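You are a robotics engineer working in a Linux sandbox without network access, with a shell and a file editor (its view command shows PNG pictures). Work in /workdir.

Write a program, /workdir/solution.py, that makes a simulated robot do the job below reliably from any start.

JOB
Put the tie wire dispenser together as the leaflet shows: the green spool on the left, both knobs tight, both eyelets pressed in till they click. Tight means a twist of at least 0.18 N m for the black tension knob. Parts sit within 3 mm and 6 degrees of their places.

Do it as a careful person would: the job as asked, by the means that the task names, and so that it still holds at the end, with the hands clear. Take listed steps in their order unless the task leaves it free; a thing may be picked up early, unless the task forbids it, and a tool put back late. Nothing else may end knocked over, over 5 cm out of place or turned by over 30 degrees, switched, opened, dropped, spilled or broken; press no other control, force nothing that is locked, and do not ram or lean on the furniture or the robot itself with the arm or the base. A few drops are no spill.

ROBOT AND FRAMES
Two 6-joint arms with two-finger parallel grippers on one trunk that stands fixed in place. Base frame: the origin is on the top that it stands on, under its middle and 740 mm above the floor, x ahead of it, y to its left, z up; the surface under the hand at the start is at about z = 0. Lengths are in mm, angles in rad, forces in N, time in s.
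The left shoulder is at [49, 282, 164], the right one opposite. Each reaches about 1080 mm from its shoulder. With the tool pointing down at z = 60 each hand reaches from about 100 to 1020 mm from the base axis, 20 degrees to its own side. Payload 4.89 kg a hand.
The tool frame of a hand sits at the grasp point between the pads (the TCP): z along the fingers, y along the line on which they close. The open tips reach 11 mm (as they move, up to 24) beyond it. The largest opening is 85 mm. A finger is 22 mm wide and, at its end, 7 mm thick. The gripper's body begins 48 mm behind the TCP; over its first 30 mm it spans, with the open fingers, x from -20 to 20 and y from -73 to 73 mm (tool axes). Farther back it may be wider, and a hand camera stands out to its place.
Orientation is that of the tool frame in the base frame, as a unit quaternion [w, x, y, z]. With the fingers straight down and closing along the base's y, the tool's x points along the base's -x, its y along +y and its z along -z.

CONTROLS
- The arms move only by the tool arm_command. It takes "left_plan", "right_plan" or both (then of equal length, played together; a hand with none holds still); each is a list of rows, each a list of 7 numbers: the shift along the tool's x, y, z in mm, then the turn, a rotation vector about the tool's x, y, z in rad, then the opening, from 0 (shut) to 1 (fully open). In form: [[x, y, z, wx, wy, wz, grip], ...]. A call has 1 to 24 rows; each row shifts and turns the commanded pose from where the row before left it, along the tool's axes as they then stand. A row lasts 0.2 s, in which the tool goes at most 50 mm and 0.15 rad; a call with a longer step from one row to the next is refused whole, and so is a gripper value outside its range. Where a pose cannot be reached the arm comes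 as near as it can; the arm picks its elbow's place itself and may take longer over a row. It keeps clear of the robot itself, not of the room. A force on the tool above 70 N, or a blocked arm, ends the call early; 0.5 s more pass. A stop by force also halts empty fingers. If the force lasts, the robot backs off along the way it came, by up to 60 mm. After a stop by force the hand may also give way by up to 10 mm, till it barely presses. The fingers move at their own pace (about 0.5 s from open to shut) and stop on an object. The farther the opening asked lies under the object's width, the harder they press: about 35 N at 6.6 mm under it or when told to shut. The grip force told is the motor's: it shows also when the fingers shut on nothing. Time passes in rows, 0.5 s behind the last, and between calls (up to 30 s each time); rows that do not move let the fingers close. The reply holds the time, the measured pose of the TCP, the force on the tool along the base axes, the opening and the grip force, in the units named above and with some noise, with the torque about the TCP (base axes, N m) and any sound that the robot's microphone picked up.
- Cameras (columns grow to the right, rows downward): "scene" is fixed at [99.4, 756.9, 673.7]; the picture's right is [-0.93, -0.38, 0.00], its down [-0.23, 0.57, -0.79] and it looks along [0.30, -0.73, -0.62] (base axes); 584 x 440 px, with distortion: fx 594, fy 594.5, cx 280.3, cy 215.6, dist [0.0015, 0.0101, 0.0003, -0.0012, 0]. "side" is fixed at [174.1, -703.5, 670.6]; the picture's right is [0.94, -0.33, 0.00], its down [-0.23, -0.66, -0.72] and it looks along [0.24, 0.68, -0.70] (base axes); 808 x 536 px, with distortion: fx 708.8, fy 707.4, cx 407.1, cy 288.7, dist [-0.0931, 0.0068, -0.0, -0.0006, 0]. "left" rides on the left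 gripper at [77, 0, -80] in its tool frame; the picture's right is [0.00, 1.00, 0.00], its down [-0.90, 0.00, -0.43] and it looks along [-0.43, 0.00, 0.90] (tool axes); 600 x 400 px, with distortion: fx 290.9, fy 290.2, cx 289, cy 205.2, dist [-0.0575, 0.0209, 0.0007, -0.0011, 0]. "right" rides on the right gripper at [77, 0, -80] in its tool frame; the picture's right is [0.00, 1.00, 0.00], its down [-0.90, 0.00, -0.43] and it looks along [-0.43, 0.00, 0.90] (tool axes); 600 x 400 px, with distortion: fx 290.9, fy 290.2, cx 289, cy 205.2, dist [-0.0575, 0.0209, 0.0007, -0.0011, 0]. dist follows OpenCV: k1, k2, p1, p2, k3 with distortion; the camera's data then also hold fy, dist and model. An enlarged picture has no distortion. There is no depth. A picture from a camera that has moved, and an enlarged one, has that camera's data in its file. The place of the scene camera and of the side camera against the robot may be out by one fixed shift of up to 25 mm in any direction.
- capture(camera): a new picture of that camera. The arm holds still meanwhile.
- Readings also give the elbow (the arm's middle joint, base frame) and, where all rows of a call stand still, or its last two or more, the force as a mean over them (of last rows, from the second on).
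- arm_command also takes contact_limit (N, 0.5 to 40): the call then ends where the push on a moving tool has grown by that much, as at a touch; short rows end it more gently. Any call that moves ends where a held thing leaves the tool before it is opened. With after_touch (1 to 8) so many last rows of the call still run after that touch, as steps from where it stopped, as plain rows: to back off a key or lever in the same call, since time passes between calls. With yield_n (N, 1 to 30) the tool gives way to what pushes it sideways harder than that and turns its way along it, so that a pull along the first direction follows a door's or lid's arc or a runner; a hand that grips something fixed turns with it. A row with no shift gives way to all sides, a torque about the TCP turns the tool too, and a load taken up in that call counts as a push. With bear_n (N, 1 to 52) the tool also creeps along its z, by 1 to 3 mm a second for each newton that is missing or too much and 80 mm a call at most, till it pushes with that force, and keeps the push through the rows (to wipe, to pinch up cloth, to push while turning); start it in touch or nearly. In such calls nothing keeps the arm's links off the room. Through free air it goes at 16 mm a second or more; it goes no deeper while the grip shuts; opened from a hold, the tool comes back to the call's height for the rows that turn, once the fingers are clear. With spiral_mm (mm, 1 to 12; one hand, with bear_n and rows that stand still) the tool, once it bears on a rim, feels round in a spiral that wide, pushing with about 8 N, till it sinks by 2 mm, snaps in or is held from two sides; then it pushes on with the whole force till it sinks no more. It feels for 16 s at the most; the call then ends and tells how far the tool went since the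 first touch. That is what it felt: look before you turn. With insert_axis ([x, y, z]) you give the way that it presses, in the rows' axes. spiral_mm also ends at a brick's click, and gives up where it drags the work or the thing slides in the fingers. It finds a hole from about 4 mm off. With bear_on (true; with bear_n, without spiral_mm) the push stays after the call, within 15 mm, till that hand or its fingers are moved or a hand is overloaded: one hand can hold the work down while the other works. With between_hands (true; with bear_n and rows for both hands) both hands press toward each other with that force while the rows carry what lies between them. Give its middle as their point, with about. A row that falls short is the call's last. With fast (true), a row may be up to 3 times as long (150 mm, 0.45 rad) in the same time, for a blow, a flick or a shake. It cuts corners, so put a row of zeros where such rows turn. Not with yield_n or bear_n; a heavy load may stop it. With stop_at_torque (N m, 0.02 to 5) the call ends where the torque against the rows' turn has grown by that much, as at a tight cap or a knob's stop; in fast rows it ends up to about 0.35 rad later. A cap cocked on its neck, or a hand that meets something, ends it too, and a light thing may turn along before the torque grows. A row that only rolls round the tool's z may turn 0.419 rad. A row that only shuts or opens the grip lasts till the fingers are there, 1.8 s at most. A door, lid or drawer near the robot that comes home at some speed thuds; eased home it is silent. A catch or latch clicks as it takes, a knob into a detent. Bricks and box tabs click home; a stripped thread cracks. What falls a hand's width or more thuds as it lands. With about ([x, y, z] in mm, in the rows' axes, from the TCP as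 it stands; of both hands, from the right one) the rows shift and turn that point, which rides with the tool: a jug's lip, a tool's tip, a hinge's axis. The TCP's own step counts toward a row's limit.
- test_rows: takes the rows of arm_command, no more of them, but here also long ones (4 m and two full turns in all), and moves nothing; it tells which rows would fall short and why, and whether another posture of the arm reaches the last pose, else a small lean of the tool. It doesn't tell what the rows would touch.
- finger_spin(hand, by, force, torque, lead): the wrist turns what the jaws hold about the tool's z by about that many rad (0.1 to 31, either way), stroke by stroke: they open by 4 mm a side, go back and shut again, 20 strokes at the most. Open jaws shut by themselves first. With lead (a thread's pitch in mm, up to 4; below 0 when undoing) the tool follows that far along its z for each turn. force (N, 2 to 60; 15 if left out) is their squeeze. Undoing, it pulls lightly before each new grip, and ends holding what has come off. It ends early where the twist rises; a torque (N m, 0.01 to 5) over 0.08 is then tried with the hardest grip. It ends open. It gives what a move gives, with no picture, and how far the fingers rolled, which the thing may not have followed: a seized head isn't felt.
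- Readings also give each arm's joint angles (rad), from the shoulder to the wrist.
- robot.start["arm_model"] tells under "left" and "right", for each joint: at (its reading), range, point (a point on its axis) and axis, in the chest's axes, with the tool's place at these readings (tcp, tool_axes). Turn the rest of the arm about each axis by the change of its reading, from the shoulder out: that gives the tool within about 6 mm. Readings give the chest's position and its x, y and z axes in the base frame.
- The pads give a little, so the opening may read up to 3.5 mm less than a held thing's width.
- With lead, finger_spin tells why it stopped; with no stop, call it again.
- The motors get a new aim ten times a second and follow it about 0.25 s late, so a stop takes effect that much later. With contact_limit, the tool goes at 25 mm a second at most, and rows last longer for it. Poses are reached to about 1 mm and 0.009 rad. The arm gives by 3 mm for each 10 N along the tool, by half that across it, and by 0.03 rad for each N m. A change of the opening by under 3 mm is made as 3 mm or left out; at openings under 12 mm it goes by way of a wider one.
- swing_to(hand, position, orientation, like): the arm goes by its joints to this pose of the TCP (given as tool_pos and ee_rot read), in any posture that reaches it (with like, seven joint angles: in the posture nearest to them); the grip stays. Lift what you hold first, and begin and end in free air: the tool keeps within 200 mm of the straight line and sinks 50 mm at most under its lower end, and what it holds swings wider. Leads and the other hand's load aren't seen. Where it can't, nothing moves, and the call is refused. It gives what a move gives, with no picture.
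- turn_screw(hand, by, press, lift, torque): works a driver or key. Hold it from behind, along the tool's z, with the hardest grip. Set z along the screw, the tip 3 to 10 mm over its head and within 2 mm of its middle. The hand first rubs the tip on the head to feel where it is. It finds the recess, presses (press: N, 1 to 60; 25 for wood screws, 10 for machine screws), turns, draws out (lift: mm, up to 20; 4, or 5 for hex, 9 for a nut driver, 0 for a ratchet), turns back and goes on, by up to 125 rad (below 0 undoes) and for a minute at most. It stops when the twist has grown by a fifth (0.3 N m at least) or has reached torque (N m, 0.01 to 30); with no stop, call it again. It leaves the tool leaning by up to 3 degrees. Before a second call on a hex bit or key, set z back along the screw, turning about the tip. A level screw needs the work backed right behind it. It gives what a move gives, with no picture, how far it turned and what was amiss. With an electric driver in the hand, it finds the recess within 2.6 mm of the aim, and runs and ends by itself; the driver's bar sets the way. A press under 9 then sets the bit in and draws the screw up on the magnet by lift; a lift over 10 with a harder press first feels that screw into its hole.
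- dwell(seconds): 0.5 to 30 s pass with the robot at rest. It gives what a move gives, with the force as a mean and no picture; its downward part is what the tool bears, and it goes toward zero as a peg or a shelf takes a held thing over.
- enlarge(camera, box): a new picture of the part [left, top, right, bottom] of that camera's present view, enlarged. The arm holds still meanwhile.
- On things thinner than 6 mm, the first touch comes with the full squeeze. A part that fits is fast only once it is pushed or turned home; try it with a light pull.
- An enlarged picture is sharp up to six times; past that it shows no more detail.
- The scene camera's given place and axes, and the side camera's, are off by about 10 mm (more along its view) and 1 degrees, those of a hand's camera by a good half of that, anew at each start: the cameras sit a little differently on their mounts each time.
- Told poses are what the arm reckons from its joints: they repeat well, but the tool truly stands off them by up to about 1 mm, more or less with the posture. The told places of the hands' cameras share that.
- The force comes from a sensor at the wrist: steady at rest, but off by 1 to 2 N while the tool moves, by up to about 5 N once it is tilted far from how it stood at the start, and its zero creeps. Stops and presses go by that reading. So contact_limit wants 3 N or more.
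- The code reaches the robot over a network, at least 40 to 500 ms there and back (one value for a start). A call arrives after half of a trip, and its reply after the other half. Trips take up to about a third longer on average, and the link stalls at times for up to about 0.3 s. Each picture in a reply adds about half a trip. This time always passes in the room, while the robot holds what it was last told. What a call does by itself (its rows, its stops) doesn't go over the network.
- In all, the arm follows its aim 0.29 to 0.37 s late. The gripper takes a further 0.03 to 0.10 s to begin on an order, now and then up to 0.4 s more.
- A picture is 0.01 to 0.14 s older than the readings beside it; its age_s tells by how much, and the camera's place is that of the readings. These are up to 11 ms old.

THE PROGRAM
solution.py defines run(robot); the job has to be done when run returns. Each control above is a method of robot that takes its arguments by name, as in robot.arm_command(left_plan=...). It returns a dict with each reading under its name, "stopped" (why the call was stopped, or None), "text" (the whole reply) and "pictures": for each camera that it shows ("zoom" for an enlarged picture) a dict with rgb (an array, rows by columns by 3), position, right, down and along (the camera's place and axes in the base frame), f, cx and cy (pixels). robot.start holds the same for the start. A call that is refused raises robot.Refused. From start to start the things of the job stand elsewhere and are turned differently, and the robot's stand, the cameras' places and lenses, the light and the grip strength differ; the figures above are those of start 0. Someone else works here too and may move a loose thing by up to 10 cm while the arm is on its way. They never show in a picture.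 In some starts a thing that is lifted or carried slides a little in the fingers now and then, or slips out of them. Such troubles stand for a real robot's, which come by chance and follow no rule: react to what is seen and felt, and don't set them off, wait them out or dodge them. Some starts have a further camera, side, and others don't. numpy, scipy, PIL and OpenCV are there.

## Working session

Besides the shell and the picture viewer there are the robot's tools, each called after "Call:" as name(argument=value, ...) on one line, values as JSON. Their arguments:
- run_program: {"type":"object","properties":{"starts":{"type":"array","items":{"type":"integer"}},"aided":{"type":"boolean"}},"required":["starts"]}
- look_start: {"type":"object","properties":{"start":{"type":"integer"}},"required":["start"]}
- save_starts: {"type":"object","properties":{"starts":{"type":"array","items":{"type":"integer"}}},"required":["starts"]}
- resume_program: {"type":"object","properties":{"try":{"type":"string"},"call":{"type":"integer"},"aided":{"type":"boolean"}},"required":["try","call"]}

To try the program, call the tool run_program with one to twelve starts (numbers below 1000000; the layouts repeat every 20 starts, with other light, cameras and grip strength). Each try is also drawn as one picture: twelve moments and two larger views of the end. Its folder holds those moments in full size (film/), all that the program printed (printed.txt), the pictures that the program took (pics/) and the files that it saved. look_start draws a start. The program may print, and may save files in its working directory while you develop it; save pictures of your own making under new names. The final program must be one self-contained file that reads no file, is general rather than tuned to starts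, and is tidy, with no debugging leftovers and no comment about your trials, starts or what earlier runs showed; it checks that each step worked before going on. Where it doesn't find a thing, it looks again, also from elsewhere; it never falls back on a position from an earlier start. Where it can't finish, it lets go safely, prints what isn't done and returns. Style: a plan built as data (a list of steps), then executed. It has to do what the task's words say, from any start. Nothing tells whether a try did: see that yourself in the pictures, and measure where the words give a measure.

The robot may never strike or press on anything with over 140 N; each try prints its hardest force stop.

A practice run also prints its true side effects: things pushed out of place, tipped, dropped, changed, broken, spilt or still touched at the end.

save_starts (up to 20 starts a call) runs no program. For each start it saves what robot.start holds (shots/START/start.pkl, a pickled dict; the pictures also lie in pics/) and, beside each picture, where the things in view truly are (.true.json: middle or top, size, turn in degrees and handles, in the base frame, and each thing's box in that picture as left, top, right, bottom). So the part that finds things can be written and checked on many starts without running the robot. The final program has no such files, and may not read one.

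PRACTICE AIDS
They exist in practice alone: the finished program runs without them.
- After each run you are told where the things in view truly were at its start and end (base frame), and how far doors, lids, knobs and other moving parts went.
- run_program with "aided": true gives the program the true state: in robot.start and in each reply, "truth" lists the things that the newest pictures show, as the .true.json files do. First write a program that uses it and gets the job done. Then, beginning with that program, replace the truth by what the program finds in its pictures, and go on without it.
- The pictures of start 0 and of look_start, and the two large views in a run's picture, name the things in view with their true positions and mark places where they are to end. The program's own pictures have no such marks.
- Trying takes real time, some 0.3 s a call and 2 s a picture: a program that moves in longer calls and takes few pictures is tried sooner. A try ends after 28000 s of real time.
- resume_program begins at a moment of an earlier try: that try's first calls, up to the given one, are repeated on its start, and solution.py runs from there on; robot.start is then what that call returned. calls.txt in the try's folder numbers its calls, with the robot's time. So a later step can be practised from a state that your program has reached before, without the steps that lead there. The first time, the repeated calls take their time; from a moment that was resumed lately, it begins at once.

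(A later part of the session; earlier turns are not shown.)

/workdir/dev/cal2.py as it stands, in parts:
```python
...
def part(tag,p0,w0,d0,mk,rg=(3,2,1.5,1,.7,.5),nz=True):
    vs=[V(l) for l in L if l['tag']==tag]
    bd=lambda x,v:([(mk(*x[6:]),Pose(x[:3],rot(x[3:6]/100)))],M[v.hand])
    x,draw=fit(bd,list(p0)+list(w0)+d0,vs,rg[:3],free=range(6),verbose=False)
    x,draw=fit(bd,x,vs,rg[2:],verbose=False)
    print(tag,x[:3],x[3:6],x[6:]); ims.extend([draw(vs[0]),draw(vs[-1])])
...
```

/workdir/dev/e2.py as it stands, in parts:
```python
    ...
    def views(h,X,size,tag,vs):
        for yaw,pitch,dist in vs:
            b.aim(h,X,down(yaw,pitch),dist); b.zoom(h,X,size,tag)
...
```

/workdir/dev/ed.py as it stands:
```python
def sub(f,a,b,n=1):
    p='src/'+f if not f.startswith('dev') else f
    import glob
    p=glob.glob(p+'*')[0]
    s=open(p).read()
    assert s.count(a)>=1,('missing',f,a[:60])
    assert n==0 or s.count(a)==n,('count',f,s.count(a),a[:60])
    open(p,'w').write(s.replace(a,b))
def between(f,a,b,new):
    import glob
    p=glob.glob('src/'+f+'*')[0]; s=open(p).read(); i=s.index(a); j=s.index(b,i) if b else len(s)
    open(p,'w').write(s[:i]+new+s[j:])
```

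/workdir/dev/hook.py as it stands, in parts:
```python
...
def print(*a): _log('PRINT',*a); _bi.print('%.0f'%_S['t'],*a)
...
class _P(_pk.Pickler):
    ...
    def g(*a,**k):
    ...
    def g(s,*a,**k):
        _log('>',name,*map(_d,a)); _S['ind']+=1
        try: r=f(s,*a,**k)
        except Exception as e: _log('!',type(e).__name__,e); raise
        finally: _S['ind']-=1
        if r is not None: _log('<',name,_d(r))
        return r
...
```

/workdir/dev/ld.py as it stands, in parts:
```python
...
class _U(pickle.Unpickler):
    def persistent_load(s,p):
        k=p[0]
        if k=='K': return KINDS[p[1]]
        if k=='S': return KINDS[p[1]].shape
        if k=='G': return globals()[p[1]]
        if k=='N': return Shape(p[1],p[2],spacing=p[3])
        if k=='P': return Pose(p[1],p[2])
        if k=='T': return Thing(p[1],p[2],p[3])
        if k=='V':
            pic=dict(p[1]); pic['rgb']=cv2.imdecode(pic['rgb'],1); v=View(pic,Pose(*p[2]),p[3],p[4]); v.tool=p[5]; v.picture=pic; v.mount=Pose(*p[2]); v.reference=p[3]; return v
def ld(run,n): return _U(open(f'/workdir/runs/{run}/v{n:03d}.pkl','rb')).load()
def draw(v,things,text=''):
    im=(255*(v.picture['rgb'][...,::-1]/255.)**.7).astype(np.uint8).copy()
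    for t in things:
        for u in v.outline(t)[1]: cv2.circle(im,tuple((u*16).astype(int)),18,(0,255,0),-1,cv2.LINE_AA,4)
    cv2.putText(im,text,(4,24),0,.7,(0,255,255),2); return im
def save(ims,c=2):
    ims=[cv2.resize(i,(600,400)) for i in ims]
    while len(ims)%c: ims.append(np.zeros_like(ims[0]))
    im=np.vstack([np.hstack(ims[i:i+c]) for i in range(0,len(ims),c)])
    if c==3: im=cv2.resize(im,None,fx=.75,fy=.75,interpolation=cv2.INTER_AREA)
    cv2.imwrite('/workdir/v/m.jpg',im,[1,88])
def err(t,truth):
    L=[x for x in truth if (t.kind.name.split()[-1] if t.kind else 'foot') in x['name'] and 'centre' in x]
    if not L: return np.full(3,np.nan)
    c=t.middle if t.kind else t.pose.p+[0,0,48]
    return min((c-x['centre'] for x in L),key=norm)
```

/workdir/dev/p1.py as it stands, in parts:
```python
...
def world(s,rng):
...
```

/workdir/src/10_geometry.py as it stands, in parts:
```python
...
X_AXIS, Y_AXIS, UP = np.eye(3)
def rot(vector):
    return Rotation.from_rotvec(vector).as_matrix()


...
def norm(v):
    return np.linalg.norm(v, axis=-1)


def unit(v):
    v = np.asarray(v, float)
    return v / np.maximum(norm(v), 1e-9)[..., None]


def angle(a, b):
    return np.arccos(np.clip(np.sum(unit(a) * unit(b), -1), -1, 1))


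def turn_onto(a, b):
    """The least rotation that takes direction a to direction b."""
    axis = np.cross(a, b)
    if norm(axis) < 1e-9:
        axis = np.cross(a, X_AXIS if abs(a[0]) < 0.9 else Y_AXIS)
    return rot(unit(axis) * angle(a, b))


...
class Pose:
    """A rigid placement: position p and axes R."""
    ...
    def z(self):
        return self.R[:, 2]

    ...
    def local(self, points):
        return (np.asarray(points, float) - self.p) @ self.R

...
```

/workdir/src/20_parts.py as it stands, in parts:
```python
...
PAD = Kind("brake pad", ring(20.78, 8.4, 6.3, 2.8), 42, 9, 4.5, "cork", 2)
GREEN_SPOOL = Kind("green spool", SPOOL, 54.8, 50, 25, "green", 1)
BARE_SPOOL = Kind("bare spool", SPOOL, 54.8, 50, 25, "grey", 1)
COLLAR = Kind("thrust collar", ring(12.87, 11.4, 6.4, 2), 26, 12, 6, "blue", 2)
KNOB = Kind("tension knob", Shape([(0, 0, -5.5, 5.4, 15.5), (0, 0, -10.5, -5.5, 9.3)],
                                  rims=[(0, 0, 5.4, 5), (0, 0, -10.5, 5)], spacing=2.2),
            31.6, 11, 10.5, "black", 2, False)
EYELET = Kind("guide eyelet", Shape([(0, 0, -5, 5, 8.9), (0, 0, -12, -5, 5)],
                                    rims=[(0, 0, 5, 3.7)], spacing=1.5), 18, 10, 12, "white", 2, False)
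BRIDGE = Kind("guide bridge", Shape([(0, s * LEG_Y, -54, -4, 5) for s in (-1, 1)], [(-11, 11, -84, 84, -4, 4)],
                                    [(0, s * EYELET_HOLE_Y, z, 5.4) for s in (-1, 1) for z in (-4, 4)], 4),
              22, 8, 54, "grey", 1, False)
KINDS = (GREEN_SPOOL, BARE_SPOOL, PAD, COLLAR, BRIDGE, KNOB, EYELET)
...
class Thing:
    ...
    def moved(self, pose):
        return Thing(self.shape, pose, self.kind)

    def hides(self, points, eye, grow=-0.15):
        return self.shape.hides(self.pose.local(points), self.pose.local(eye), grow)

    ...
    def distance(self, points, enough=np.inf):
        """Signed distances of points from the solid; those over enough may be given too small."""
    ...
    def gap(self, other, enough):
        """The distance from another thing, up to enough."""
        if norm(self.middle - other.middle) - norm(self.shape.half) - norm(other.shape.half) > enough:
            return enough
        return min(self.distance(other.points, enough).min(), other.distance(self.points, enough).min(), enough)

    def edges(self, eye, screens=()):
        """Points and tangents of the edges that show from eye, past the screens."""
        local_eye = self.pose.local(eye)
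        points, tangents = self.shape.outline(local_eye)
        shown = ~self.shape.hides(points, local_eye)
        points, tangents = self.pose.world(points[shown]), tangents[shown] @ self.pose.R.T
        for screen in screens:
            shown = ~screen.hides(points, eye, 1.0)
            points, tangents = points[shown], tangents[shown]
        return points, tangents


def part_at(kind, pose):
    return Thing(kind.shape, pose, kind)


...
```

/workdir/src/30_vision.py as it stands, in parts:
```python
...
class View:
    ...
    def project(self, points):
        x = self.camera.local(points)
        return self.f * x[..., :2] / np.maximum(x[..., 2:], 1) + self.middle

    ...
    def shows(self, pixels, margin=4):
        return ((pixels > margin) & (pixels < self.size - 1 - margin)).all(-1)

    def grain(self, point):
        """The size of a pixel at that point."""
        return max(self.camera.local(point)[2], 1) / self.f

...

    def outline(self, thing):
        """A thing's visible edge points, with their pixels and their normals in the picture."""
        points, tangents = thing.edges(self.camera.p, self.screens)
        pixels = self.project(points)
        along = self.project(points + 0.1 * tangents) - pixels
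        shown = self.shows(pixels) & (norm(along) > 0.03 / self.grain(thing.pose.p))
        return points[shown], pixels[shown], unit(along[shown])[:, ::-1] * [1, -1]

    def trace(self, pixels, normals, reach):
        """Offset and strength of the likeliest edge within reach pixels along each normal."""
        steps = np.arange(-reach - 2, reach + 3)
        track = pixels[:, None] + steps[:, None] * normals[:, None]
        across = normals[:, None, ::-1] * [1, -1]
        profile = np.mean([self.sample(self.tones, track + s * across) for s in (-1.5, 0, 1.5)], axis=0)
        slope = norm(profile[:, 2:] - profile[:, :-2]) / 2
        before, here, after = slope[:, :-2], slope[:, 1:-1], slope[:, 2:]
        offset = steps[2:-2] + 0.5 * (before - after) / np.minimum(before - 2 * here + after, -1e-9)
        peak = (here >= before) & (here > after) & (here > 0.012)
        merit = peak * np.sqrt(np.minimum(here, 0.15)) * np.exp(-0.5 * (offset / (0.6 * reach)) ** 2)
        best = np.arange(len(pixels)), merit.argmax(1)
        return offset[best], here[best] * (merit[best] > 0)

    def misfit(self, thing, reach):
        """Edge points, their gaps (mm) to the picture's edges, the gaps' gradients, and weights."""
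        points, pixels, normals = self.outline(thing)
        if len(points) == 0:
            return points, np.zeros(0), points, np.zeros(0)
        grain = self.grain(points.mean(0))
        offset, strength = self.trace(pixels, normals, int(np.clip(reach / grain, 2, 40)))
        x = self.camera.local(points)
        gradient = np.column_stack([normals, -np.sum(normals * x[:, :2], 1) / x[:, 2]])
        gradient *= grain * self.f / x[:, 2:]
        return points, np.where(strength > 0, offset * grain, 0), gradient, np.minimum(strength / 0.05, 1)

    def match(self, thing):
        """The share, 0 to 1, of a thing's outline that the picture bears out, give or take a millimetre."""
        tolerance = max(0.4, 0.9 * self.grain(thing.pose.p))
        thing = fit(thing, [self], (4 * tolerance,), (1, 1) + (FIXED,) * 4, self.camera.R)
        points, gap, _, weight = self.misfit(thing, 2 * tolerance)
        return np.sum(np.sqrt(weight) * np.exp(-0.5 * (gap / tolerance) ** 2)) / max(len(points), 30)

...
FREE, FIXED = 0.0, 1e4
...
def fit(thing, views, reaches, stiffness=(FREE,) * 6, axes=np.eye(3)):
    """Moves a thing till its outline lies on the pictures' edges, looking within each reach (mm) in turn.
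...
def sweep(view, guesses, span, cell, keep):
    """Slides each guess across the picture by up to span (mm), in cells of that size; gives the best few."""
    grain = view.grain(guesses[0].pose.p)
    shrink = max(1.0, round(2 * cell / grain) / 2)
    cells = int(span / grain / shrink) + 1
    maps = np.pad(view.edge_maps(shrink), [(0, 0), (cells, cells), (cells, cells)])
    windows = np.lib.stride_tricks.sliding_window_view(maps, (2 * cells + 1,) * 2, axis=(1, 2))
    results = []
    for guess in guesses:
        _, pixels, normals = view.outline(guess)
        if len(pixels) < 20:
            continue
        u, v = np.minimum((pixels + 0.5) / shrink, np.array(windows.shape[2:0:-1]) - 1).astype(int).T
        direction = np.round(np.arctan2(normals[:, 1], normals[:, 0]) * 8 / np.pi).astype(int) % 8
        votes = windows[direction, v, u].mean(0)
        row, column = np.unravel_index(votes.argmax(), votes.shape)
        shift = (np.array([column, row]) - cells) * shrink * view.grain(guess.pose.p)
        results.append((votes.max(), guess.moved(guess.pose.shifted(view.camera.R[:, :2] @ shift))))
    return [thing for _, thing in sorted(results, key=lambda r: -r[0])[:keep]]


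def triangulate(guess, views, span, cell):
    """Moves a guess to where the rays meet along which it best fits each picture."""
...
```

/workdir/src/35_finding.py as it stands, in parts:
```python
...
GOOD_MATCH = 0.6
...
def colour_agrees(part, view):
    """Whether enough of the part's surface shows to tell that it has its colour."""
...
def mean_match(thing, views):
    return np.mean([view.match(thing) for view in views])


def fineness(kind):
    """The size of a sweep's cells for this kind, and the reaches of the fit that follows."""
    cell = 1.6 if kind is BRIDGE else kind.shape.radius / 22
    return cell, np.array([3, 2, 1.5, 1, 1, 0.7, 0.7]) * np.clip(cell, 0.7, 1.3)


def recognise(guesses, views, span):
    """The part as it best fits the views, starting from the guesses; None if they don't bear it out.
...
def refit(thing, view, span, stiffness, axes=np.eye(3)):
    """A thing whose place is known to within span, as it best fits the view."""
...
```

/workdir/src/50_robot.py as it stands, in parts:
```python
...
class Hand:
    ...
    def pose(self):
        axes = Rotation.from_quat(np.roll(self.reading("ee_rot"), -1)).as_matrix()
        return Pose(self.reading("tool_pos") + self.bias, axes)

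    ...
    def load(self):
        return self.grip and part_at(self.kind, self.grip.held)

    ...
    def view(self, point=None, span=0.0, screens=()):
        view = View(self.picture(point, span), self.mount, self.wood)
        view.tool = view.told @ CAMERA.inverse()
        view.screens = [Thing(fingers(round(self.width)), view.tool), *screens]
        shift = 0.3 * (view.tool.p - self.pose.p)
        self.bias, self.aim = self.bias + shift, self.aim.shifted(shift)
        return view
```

View /workdir/v/m.jpg

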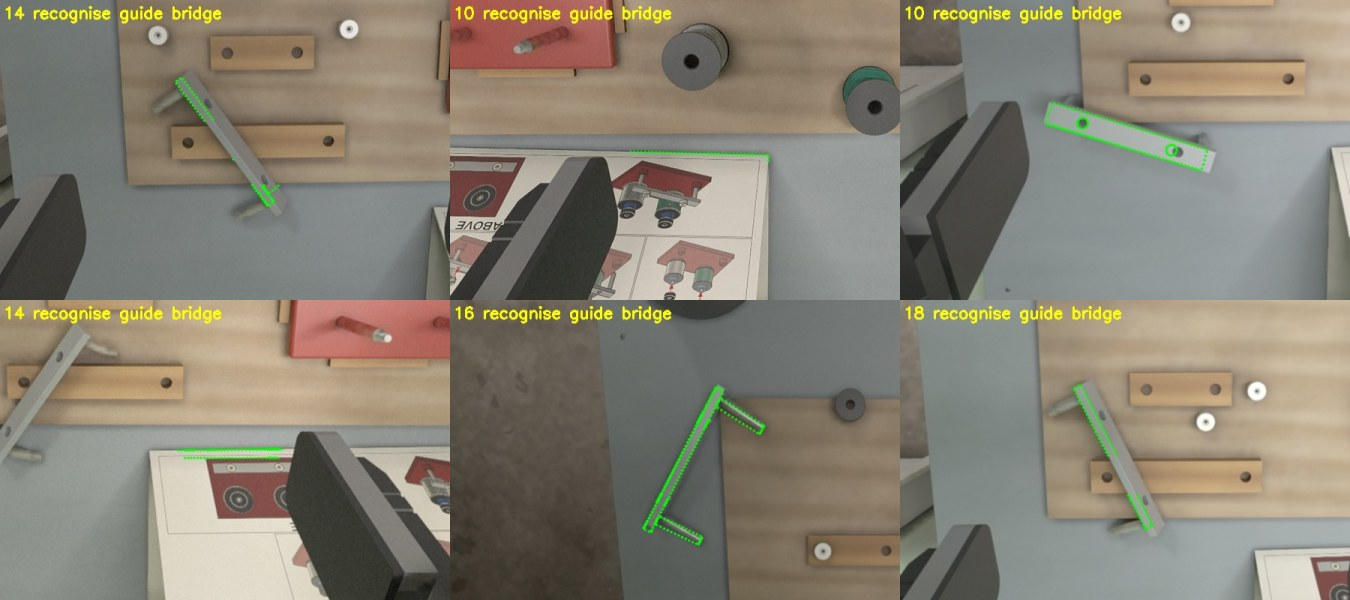

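```bash
cd /workdir; grep -n "outline(\|\.edges(\|misfit(" src/*.py | cut -c1-170; python - <<'E'
exec(open('dev/ed.py').read())
between('20','    def edges(self, eye, screens=()):','def part_at(','''    def edges(self, eye):
        """Points and tangents of the edges that face the eye."""
        local_eye = self.pose.local(eye)
        points, tangents = self.shape.outline(local_eye)
        shown = ~self.shape.hides(points, local_eye)
        return self.pose.world(points[shown]), tangents[shown] @ self.pose.R.T


''')
between('30','    def outline(self, thing):','    def trace(','''    def outline(self, thing):
        """A thing's visible edge points, their pixels and normals, and how many there should be to judge it by."""
        points, tangents = thing.edges(self.camera.p)
        pixels = self.project(points)
        along = self.project(points + 0.1 * tangents) - pixels
        shown = self.shows(pixels) & (norm(along) > 0.03 / self.grain(thing.pose.p))
        due = max(0.7 * shown.sum(), 30)
        for screen in self.screens:
            shown[shown] = ~screen.hides(points[shown], self.camera.p, 1.0)
        return points[shown], pixels[shown], unit(along[shown])[:, ::-1] * [1, -1], max(shown.sum(), due)

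''')
sub('30','        points, pixels, normals = self.outline(thing)\n','        points, pixels, normals, _ = self.outline(thing)\n')
sub('30','''        points, gap, _, weight = self.misfit(thing, 2 * tolerance)
        return np.sum(np.sqrt(weight) * np.exp(-0.5 * (gap / tolerance) ** 2)) / max(len(points), 30)''','''        _, gap, _, weight = self.misfit(thing, 2 * tolerance)
        return np.sum(np.sqrt(weight) * np.exp(-0.5 * (gap / tolerance) ** 2)) / self.outline(thing)[3]''')
sub('30','        _, pixels, normals = view.outline(guess)','        _, pixels, normals, due = view.outline(guess)')
sub('30','votes = windows[direction, v, u].mean(0)','votes = windows[direction, v, u].sum(0) / due')
E
cat > dev/q6.py <<'E'
exec(open('dev/ld.py').read())
import subprocess
ims=[]
for l in subprocess.getoutput("grep -H 'recognise <guide bridge' runs/01[134]*/log.txt").split('\n'):
    m=re.match(r'runs/(\S+)/log.txt.*#(\d+)',l)
    name,a,k,r,T=ld(m[1],int(m[2])); t0=time.time(); p=recognise(*a); v=a[1][-1]
    print(m[1],m[2],a[0][0].pose.p.round(),r is not None,p and ('%.2f'%v.match(p),err(p,T).round(),round(np.degrees(angle(p.pose.z,UP))),[t['tilt'] for t in T if 'bridge' in t['name']]),'%.1f'%(time.time()-t0))
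    if p: ims.append(draw(v,[p],m[1]))
save(ims[-9:],3)
E
python dev/q6.py
```

```text
src/10_geometry.py:109:    def outline(self, eye):
src/20_parts.py:101:        points, tangents = self.shape.outline(local_eye)
src/30_vision.py:48:    def outline(self, thing):
src/30_vision.py:50:        points, tangents = thing.edges(self.camera.p, self.screens)
src/30_vision.py:70:    def misfit(self, thing, reach):
src/30_vision.py:72:        points, pixels, normals = self.outline(thing)
src/30_vision.py:86:        points, gap, _, weight = self.misfit(thing, 2 * tolerance)
src/30_vision.py:128:        found = [view.misfit(thing.moved(pose.shifted(view.camera.R[:, :2] @ offset)), reach)
src/30_vision.py:150:        _, pixels, normals = view.outline(guess)
src/30_vision.py:190:            points, gap, local, weight = view.misfit(foot.moved(seen), min(4 * scale, 1.5))
src/35_finding.py:94:        points, tangents = thing.edges(view.camera.p)
011_start1 018 [ 522. -345.   65.] True None 0.9
011_start19 018 [ 478. -260.   65.] False None 0.8
011_start19 019 [ 453. -260.   65.] True None 0.7
011_start3 020 [ 305. -316.   65.] True None 0.8
013_start0 014 [ 421. -498.   65.] False None 0.8
013_start0 015 [599. 281.  65.] False ('0.77', array([216., 524., -14.]), 87, [0]) 0.9
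013_start0 016 [ 440. -344.   65.] True ('0.68', array([-26., -53.,  -6.]), 84, [0]) 0.8
013_start1 017 [ 521. -347.   65.] True None 0.9
013_start11 017 [ 412. -393.   65.] False None 0.8
013_start11 018 [ 427. -309.   65.] True ('0.67', array([ 77., -80.,  22.]), 76, [66]) 0.9
013_start19 019 [ 478. -260.   65.] True None 0.8
013_start2 013 [ 146. -596.   65.] False None 0.7
013_start2 014 [ 469. -240.   65.] True None 0.9
013_start7 016 [ 278. -425.   65.] True ('0.65', array([ -36., -167.,   35.]), 67, [82]) 0.8
014_start0 010 [507. 197.  65.] True None 0.8
014_start1 010 [ 521. -346.   65.] True ('0.84', array([ 24., -12., -31.]), 25, [0]) 0.7
014_start4 013 [469. 194.  65.] False ('0.66', array([ 38., 538.,   3.]), 64, [66]) 0.8
014_start4 014 [ 412. -339.   65.] True ('0.77', array([ 1.,  1., -0.]), 67, [66]) 0.7
```

View /workdir/v/m.jpg

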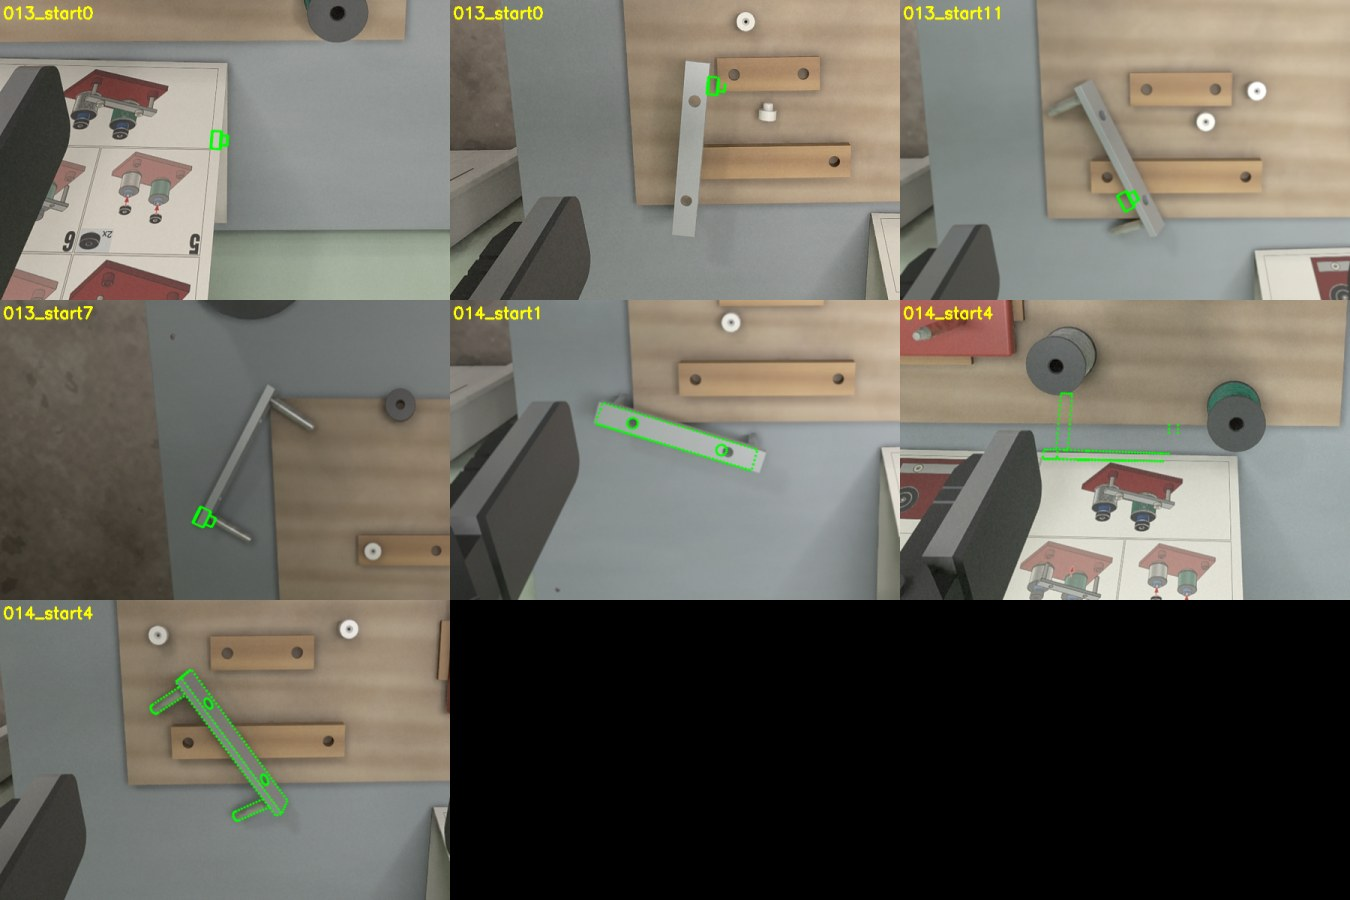

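```bash
cd /workdir; python - <<'E'
exec(open('dev/ed.py').read())
sub('dev/ld.py',"        if k=='K': return KINDS[p[1]]\n        if k=='S': return KINDS[p[1]].shape","        if k=='K': return s.K[p[1]]\n        if k=='S': return s.K[p[1]].shape")
sub('dev/ld.py',"def ld(run,n): return _U(open(f'/workdir/runs/{run}/v{n:03d}.pkl','rb')).load()","def ld(run,n):\n    u=_U(open(f'/workdir/runs/{run}/v{n:03d}.pkl','rb')); u.K=KINDS if run>'014' else (GREEN_SPOOL,BARE_SPOOL,PAD,COLLAR,KNOB,EYELET,BRIDGE); return u.load()")
E
python dev/q6.py
```

```text
011_start1 018 [ 522. -345.   65.] True ('0.84', array([ 25., -11., -31.]), 25, [0]) 1.0
011_start19 018 [ 478. -260.   65.] False ('0.87', array([ 1.,  1., -0.]), 0, [0]) 0.9
011_start19 019 [ 453. -260.   65.] True ('0.87', array([ 1.,  1., -0.]), 0, [0]) 0.9
011_start3 020 [ 305. -316.   65.] True ('0.93', array([ 2., -8., -2.]), 15, [0]) 0.8
013_start0 014 [ 421. -498.   65.] False None 0.7
013_start0 015 [599. 281.  65.] False None 1.0
013_start0 016 [ 440. -344.   65.] True ('0.88', array([ 0., -1., -1.]), 0, [0]) 0.9
013_start1 017 [ 521. -347.   65.] True ('0.92', array([ 26., -13., -31.]), 26, [0]) 0.8
013_start11 017 [ 412. -393.   65.] False None 0.8
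013_start11 018 [ 427. -309.   65.] True ('0.80', array([ 1., -2., -3.]), 65, [66]) 0.9
013_start19 019 [ 478. -260.   65.] True ('0.88', array([ 1.,  1., -0.]), 0, [0]) 0.9
013_start2 013 [ 146. -596.   65.] False None 0.7
013_start2 014 [ 469. -240.   65.] True ('0.73', array([ 77., 174.,  18.]), 114, [56]) 0.7
013_start7 016 [ 278. -425.   65.] True ('0.86', array([ 2., -2., -1.]), 70, [82]) 0.7
014_start0 010 [507. 197.  65.] True None 0.9
014_start1 010 [ 521. -346.   65.] True ('0.84', array([ 24., -12., -31.]), 25, [0]) 0.8
014_start4 013 [469. 194.  65.] False ('0.66', array([ 38., 538.,   3.]), 64, [66]) 0.9
014_start4 014 [ 412. -339.   65.] True ('0.77', array([ 1.,  1., -0.]), 67, [66]) 0.8
```

```bash
cd /workdir; python - <<'E'
exec(open('dev/ed.py').read())
between('35','def recognise(','def refit(','''def recognise(guesses, views, span):
    """The part as it best fits the views, starting from the guesses; None if they don't bear it out.

    A part that may as well be standing upright is taken to be so.
    """
    def merit(part):
        sunk = -min(part.points[:, 2].min(), *(screen.distance(part.points, 0).min() for screen in views[0].screens))
        return mean_match(part, views) - 0.02 * max(sunk - 9, 0)

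    kind = guesses[0].kind
    cell, reaches = fineness(kind)
    sightings = [fit(guess, [view], reaches[:5]) for view in views for guess in sweep(view, guesses, span, cell, 7)]
    fits = [fit(triangulate(sighting, views, 15, cell), views, reaches[1:]) for sighting in sightings]
    if not fits:
        return None
    best = max(fits, key=merit)
    if kind.reversible and best.pose.z[2] < 0:
        best = best.moved(best.pose @ Pose(R=rot(X_AXIS * np.pi)))
    if best.pose.z[2] > 0.85:
        level = turn_onto(best.pose.z, UP) @ best.pose.R
        top = best.pose.world([0, 0, kind.height / 2])
        upright = fit(best.moved(Pose(top - UP * kind.height / 2, level)), views, reaches, (0, 0, 0, FIXED, FIXED, 0))
        if merit(upright) > merit(best) - (0.09 if len(views) == 1 else 0.03):
            best = upright
    if min(view.match(best) for view in views) > GOOD_MATCH - 0.08 and merit(best) > GOOD_MATCH:
        return best if any(colour_agrees(best, view) for view in views) else None
    return None


''')
E
python dev/q6.py | cut -c1-120
cat > dev/q7.py <<'E'
# regression of all recorded recognise / refit / fit_held calls
exec(open('dev/ld.py').read())
from collections import defaultdict
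S=defaultdict(list)
for run in sys.argv[1:]:
    for f in sorted(glob.glob(f'runs/{run}/v*.pkl')):
        n=int(f[-7:-4]); name,a,k,r,T=ld(run,n)
        if name=='calibrate': continue
        p=globals()[name](*a,**k); v=a[1][-1] if isinstance(a[1],list) else a[1]; g=a[0][0] if isinstance(a[0],list) else a[0]
        key=(name+str(len(a[1]) if isinstance(a[1],list) else ''),g.kind.name if g.kind else 'foot')
        if (p is None)!=(r is None) or p and p.pose.gap(r.pose)[0]>3: print(run,n,key,r and err(r,T).round(1),p and (err(p,T).round(1),round(v.match(p),2)))
        if p: S[key].append(v.match(p))
for k,m in sorted(S.items()): print(k,len(m),np.sort(m)[:4])
E
python dev/q7.py 014_start1 014_start4 014_start0
```

```text
011_start1 018 [ 522. -345.   65.] True ('0.81', array([1., 2., 0.]), 0, [0]) 0.8
011_start19 018 [ 478. -260.   65.] False ('0.87', array([ 1.,  1., -0.]), 0, [0]) 0.8
011_start19 019 [ 453. -260.   65.] True ('0.87', array([ 1.,  1., -0.]), 0, [0]) 0.9
011_start3 020 [ 305. -316.   65.] True ('0.93', array([ 2., -8., -2.]), 15, [0]) 0.8
013_start0 014 [ 421. -498.   65.] False None 0.7
013_start0 015 [599. 281.  65.] False None 1.1
013_start0 016 [ 440. -344.   65.] True ('0.88', array([ 0., -1., -1.]), 0, [0]) 0.9
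013_start1 017 [ 521. -347.   65.] True ('0.87', array([ 0., -0.,  0.]), 0, [0]) 0.8
013_start11 017 [ 412. -393.   65.] False None 0.8
013_start11 018 [ 427. -309.   65.] True ('0.80', array([ 1., -2., -3.]), 65, [66]) 0.9
013_start19 019 [ 478. -260.   65.] True ('0.88', array([ 1.,  1., -0.]), 0, [0]) 0.9
013_start2 013 [ 146. -596.   65.] False None 0.8
013_start2 014 [ 469. -240.   65.] True ('0.60', array([ 20., 185.,  22.]), 66, [56]) 0.8
013_start7 016 [ 278. -425.   65.] True ('0.86', array([ 2., -2., -1.]), 70, [82]) 0.7
014_start0 010 [507. 197.  65.] True None 0.8
014_start1 010 [ 521. -346.   65.] True ('0.82', array([0., 1., 0.]), 0, [0]) 0.8
014_start4 013 [469. 194.  65.] False None 0.8
014_start4 014 [ 412. -339.   65.] True ('0.77', array([ 1.,  1., -0.]), 67, [66]) 0.7
014_start1 10 ('recognise1', 'guide bridge') [ 24.5 -11.9 -31. ] (array([0.2, 1. , 0.3]), np.float64(0.82))
014_start1 15 ('recognise1', 'tension knob') None (array([-1.7,  3. , -5.4]), np.float64(0.94))
014_start1 18 ('recognise1', 'tension knob') None (array([0.1, 0.9, 1.6]), np.float64(0.83))
014_start4 14 ('recognise1', 'guide bridge') [-17.2  28.5 -34.2] (array([ 0.5,  1.4, -0.2]), np.float64(0.77))
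014_start0 10 ('recognise1', 'guide bridge') [126.7 524.1 -28. ] None
014_start0 12 ('recognise1', 'tension knob') [ 0.1  1.5 -3.5] (array([ 4.8, -1.7, 12.1]), np.float64(0.87))
('fit_held', 'bare spool') 3 [0.83 0.83 0.85]
('fit_held', 'brake pad') 13 [0.68 0.74 0.74 0.75]
('fit_held', 'green spool') 3 [0.74 0.77 0.81]
('fit_held', 'tension knob') 5 [0.86 0.87 0.9  0.91]
('fit_held', 'thrust collar') 6 [0.86 0.91 0.91 0.92]
('recognise1', 'bare spool') 6 [0.8  0.83 0.85 0.86]
('recognise1', 'brake pad') 13 [0.89 0.89 0.92 0.93]
('recognise1', 'green spool') 4 [0.75 0.78 0.81 0.88]
('recognise1', 'guide bridge') 2 [0.77 0.82]
('recognise1', 'guide eyelet') 9 [0.63 0.63 0.76 0.83]
('recognise1', 'tension knob') 14 [0.6  0.81 0.83 0.84]
('recognise1', 'thrust collar') 12 [0.86 0.87 0.9  0.9 ]
('recognise2', 'bare spool') 3 [0.77 0.78 0.79]
('recognise2', 'brake pad') 7 [0.9  0.91 0.92 0.92]
('recognise2', 'green spool') 3 [0.73 0.76 0.78]
('recognise2', 'tension knob') 5 [0.8  0.82 0.84 0.84]
('recognise2', 'thrust collar') 6 [0.88 0.9  0.91 0.92]
('refit', 'bare spool') 6 [0.74 0.75 0.87 0.88]
('refit', 'brake pad') 13 [0.82 0.82 0.89 0.9 ]
('refit', 'foot') 28 [0.37 0.38 0.38 0.38]
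('refit', 'green spool') 6 [0.66 0.75 0.82 0.83]
('refit', 'tension knob') 8 [0.81 0.87 0.87 0.87]
('refit', 'thrust collar') 12 [0.89 0.91 0.91 0.94]
```

```bash
cd /workdir && ls && wc -l src/*.py && cat src/00_head.py src/10_geometry.py src/20_parts.py
```

```text
dev
lst.py
mk.sh
mont.py
pics
runs
shots
solution.py
src
start0
v
   12 src/00_head.py
  143 src/10_geometry.py
  135 src/20_parts.py
  206 src/30_vision.py
  254 src/35_finding.py
  131 src/40_arm.py
  267 src/45_planning.py
  174 src/50_robot.py
  193 src/55_bench.py
  358 src/60_job.py
   61 src/70_plan.py
 1934 total
"""Assembles the tie wire dispenser as its leaflet shows."""
import itertools
from contextlib import suppress
from dataclasses import dataclass, replace
from functools import cached_property, lru_cache

import cv2
import numpy as np
from scipy.linalg import block_diag
from scipy.spatial.transform import Rotation


# ---------------------------------------------------------------------------
# Geometry
# ---------------------------------------------------------------------------
X_AXIS, Y_AXIS, UP = np.eye(3)


def rot(vector):
    return Rotation.from_rotvec(vector).as_matrix()


def rotvec(matrix):
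    return Rotation.from_matrix(matrix).as_rotvec()


def norm(v):
    return np.linalg.norm(v, axis=-1)


def unit(v):
    v = np.asarray(v, float)
    return v / np.maximum(norm(v), 1e-9)[..., None]


def angle(a, b):
    return np.arccos(np.clip(np.sum(unit(a) * unit(b), -1), -1, 1))


def turn_onto(a, b):
    """The least rotation that takes direction a to direction b."""
    axis = np.cross(a, b)
    if norm(axis) < 1e-9:
        axis = np.cross(a, X_AXIS if abs(a[0]) < 0.9 else Y_AXIS)
    return rot(unit(axis) * angle(a, b))


def downward(yaw=0.0, pitch=0.0):
    """Tool axes with the fingers down; a positive pitch swings them toward the camera's side."""
    return rot(UP * yaw) @ np.diag([-1.0, 1.0, -1.0]) @ rot(Y_AXIS * pitch)


class Pose:
    """A rigid placement: position p and axes R."""

    def __init__(self, p=(0, 0, 0), R=np.eye(3)):
        self.p, self.R = np.array(p, float), np.array(R, float)

    def __matmul__(self, other):
        return Pose(self.world(other.p), self.R @ other.R)

    @property
    def z(self):
        return self.R[:, 2]

    def inverse(self):
        return Pose(-self.p @ self.R, self.R.T)

    def world(self, points):
        return np.asarray(points, float) @ self.R.T + self.p

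    def local(self, points):
        return (np.asarray(points, float) - self.p) @ self.R

    def shifted(self, shift):
        return Pose(self.p + shift, self.R)

    def toward(self, other, share):
        turn = rot(rotvec(self.R.T @ other.R) * share)
        return Pose(self.p + (other.p - self.p) * share, self.R @ turn)

    def gap(self, other):
        """Distance and angle to another pose."""
        return norm(other.p - self.p), norm(rotvec(self.R.T @ other.R))


def circle(x, y, z, radius, count):
    a = (np.arange(count) + 0.5) * 2 * np.pi / count
    radial = np.stack([np.cos(a), np.sin(a), 0 * a], 1)
    return radial * radius + [x, y, z], np.cross(UP, radial)


def line(a, b, spacing):
    a, b = np.asarray(a, float), np.asarray(b, float)
    count = int(np.clip(norm(b - a) / spacing + 0.3, 2, 60))
    share = (np.arange(count)[:, None] + 0.5) / count
    return a + (b - a) * share, np.tile(unit(b - a), (count, 1))


class Shape:
    """A solid of upright rods (x, y, z0, z1, r) and boxes (x0, x1, y0, y1, z0, z1).

    rims (x, y, z, r) are circles seen on its faces; spacing is that of its edge samples.
    """

    def __init__(self, rods=(), boxes=(), rims=(), spacing=2.5):
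        self.rods = np.array(rods, float).reshape(-1, 5)
        self.boxes = np.sort(np.array(boxes, float).reshape(-1, 3, 2), axis=2)
        self.spacing = spacing
        circles = [(x, y, z, r) for x, y, z0, z1, r in self.rods for z in (z0, z1)] + list(rims)
        edges = [circle(*c, int(np.clip(6.3 * c[3] / spacing, 16, 48))) for c in circles]
        for box in self.boxes:
            corners = np.array(list(itertools.product(*box)))
            edges += [line(corners[i], corners[i | bit], spacing)
                      for i in range(8) for bit in (1, 2, 4) if not i & bit]
        self.points, self.tangents = (np.concatenate(e) for e in zip(*edges))
        self.radius = norm(self.points).max()
        ends = np.concatenate([self.boxes[:, :, 0], self.boxes[:, :, 1], self.points])
        self.middle, self.half = (ends.max(0) + ends.min(0)) / 2, np.ptp(ends, axis=0) / 2

    def outline(self, eye):
        """Points and tangents of all edges, with the rods' flanks as they show from eye."""
        edges = [(self.points, self.tangents)]
        for x, y, z0, z1, r in self.rods:
            bearing = np.arctan2(eye[1] - y, eye[0] - x)
            spread = np.arccos(r / max(np.hypot(eye[0] - x, eye[1] - y), r))
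            for a in (bearing - spread, bearing + spread):
                foot = [x + r * np.cos(a), y + r * np.sin(a)]
                edges.append(line(foot + [z0], foot + [z1], self.spacing))
        return (np.concatenate(e) for e in zip(*edges))

    def hides(self, points, eye, grow=-0.15):
        """Which of the points the solid, grown by that much, hides from eye."""
        ray = eye - points + 1e-9
        hidden = np.zeros(len(points), bool)
        for box in self.boxes:
            t = np.sort((box + [-grow, grow] - points[:, :, None]) / ray[:, :, None], axis=2)
            hidden |= np.maximum(t[:, :, 0].max(1), 0) < np.minimum(t[:, :, 1].min(1), 1)
        for x, y, z0, z1, r in self.rods:
            t = np.sort(([z0 - grow, z1 + grow] - points[:, 2:]) / ray[:, 2:], axis=1)
            offset, flat = points[:, :2] - [x, y], ray[:, :2]
            a = np.sum(flat ** 2, 1)
            middle = -np.sum(offset * flat, 1) / a
            half = np.sqrt(np.maximum(middle ** 2 - (np.sum(offset ** 2, 1) - (r + grow) ** 2) / a, 0))
            hidden |= (np.maximum(np.maximum(t[:, 0], middle - half), 0)
                       < np.minimum(np.minimum(t[:, 1], middle + half), 1))
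        return hidden

    def distance(self, points):
        """Signed distance of points from the solid."""
        excesses = [np.abs(points - box.mean(1)) - np.ptp(box, axis=1) / 2 for box in self.boxes]
        excesses += [np.stack([norm(points[..., :2] - [x, y]) - r,
                               np.abs(points[..., 2] - (z0 + z1) / 2) - (z1 - z0) / 2], -1)
                     for x, y, z0, z1, r in self.rods]
        return np.min([norm(np.maximum(e, 0)) + np.minimum(e.max(-1), 0) for e in excesses], axis=0)


# ---------------------------------------------------------------------------
# The dispenser's parts, the work board and the gripper
# ---------------------------------------------------------------------------
@dataclass(frozen=True, eq=False)
class Kind:
    """A sort of part. Its origin is the middle of the body that the fingers take, z its axis."""
    name: str
    shape: Shape
    width: float        # across that body
    height: float       # of that body
    stand: float        # of the origin over a top that the part stands on
    colour: str
    count: int
    reversible: bool = True


def ring(radius, height, bore, spacing):
    return Shape([(0, 0, -height / 2, height / 2, radius)], spacing=spacing,
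                 rims=[(0, 0, -height / 2, bore), (0, 0, height / 2, bore)])


SPOOL = Shape([(0, 0, -25, -22, 27.4), (0, 0, -22, 22, 26.4), (0, 0, 22, 25, 27.4)],
              rims=[(0, 0, -25, 7.5), (0, 0, 25, 7.5)], spacing=4)
EYELET_HOLE_Y, LEG_Y = 48.0, 72.0
PAD = Kind("brake pad", ring(20.78, 8.4, 6.3, 2.8), 42, 9, 4.5, "cork", 2)
GREEN_SPOOL = Kind("green spool", SPOOL, 54.8, 50, 25, "green", 1)
BARE_SPOOL = Kind("bare spool", SPOOL, 54.8, 50, 25, "grey", 1)
COLLAR = Kind("thrust collar", ring(12.87, 11.4, 6.4, 2), 26, 12, 6, "blue", 2)
KNOB = Kind("tension knob", Shape([(0, 0, -5.5, 5.4, 15.5), (0, 0, -10.5, -5.5, 9.3)],
                                  rims=[(0, 0, 5.4, 5), (0, 0, -10.5, 5)], spacing=2.2),
            31.6, 11, 10.5, "black", 2, False)
EYELET = Kind("guide eyelet", Shape([(0, 0, -5, 5, 8.9), (0, 0, -12, -5, 5)],
                                    rims=[(0, 0, 5, 3.7)], spacing=1.5), 18, 10, 12, "white", 2, False)
BRIDGE = Kind("guide bridge", Shape([(0, s * LEG_Y, -54, -4, 5) for s in (-1, 1)], [(-11, 11, -84, 84, -4, 4)],
                                    [(0, s * EYELET_HOLE_Y, z, 5.4) for s in (-1, 1) for z in (-4, 4)], 4),
              22, 8, 54, "grey", 1, False)
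KINDS = (GREEN_SPOOL, BARE_SPOOL, PAD, COLLAR, BRIDGE, KNOB, EYELET)

# Foot and board share one frame: its origin lies on the board under the middle of the foot.
SPINDLE_X, SPINDLE_Y, SPINDLE_TOP = 27.3, 48.0, 95.0
SOCKET_X, SOCKET_TOP, PLATE_TOP, BOARD_TOP = -41.7, 31.0, 16.0, 14.0
FOOT = Shape(
    [rod for s in (-1, 1) for rod in ((SOCKET_X, s * LEG_Y, 15.5, 30.8, 10.75),
                                      (SPINDLE_X, s * SPINDLE_Y, 15.5, 82.8, 5.9),
                                      (SPINDLE_X, s * SPINDLE_Y, 84.8, 94, 3.9))],
    [(-63.85, 63.85, -93.73, 93.73, 1, 14.7)],
    [rim for s in (-1, 1) for rim in ((SOCKET_X, s * LEG_Y, 30.8, 5.9),
                                      (SPINDLE_X, s * SPINDLE_Y, SPINDLE_TOP, 3))])
BOARD = Shape(boxes=[(-160, 140, -430, 430, -BOARD_TOP, 0), (-73, 73, -103, 103, 0, 6),
                     (73, 107, -379.5, -200.5, 0, 14), (-17, 17, -337, -233, 0, 7.5)], spacing=8)
SHEET, SHEET_LEAN = Shape(boxes=[(0, 0.5, -210, 210, 0, 306)], spacing=6), 0.524
LEAFLET = Shape(boxes=[(-4, 170, -215, 215, -20, 312)], spacing=15)
BEHIND_BOARD = Shape(boxes=[(-20, 170, -350, 350, -20, 312)], spacing=15)
MAST = Shape(boxes=[(-130, 80, -45, 45, 0, 120), (-130, 25, -45, 45, 0, 900)], spacing=15)
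TABLE = Shape(boxes=[(-400, 900, -1200, 1200, -100, 0)], spacing=900)
WALL = Shape(boxes=[(380, 700, -1200, 1200, 0, 1500)], spacing=900)
ARM_BASES = Shape([(60, y, 0, 20, 80) for y in (-420, 420)])


@dataclass(eq=False)
class Thing:
    """A solid at a place; kind is set where it is one of the parts."""
    shape: Shape
    pose: Pose
    kind: Kind = None

    def moved(self, pose):
        return Thing(self.shape, pose, self.kind)

    def hides(self, points, eye, grow=-0.15):
        return self.shape.hides(self.pose.local(points), self.pose.local(eye), grow)

    @cached_property
    def points(self):
        return self.pose.world(self.shape.points)

    @cached_property
    def middle(self):
        return self.pose.world(self.shape.middle)

    def distance(self, points, enough=np.inf):
        """Signed distances of points from the solid; those over enough may be given too small."""
        local = self.pose.local(points)
        result = (np.abs(local - self.shape.middle) - self.shape.half).max(-1)
        near = result < enough
        if near.any():
            result[near] = self.shape.distance(local[near])
        return result

    def gap(self, other, enough):
        """The distance from another thing, up to enough."""
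        if norm(self.middle - other.middle) - norm(self.shape.half) - norm(other.shape.half) > enough:
            return enough
        return min(self.distance(other.points, enough).min(), other.distance(self.points, enough).min(), enough)

    def edges(self, eye):
        """Points and tangents of the edges that face the eye."""
        local_eye = self.pose.local(eye)
        points, tangents = self.shape.outline(local_eye)
        shown = ~self.shape.hides(points, local_eye)
        return self.pose.world(points[shown]), tangents[shown] @ self.pose.R.T


def part_at(kind, pose):
    return Thing(kind.shape, pose, kind)


MAX_OPENING, PAD_HALF, PAD_LENGTH = 85.0, 11.0, 37.5
CAMERA = Pose([77, 0, -80], np.array([[0, 1, 0], [-0.9023, 0, -0.4311], [-0.4311, 0, 0.9023]]).T)
CAMERA_PITCH = 0.4456       # the pitch of the tool at which its camera looks straight down


def tip(opening):
    """How far the fingertips reach beyond the TCP."""
    return np.sqrt(57.3 ** 2 - (opening / 2 - 6) ** 2) - 33.1


@lru_cache(None)
def fingers(opening):
    """Both fingers in the tool frame, pads first."""
    y, z = opening / 2, tip(opening)
    links = [(PAD_HALF, y, y + 7.5, z - PAD_LENGTH, z),
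             (PAD_HALF, y + 7, y + 14, z - PAD_LENGTH, z - 6),
             (14, y + 7, y + 23, z - PAD_LENGTH, z - 22),
             (20, y, y + 32, z - 58, z - PAD_LENGTH)]
    return Shape(boxes=[(-x, x, s * y0, s * y1, z0, z1) for x, y0, y1, z0, z1 in links for s in (-1, 1)],
                 spacing=3.5)


HAND = Shape([(0, 0, -142, -102, 43)],
             [(-22, 22, -30, 30, -102, -48), (-20, 20, -70, 70, -100, -52),
              (62, 102, -24, 24, -114, -72), (38, 70, -16, 16, -142, -105), (-58, -28, -22, 22, -122, -78)],
             spacing=12)
```

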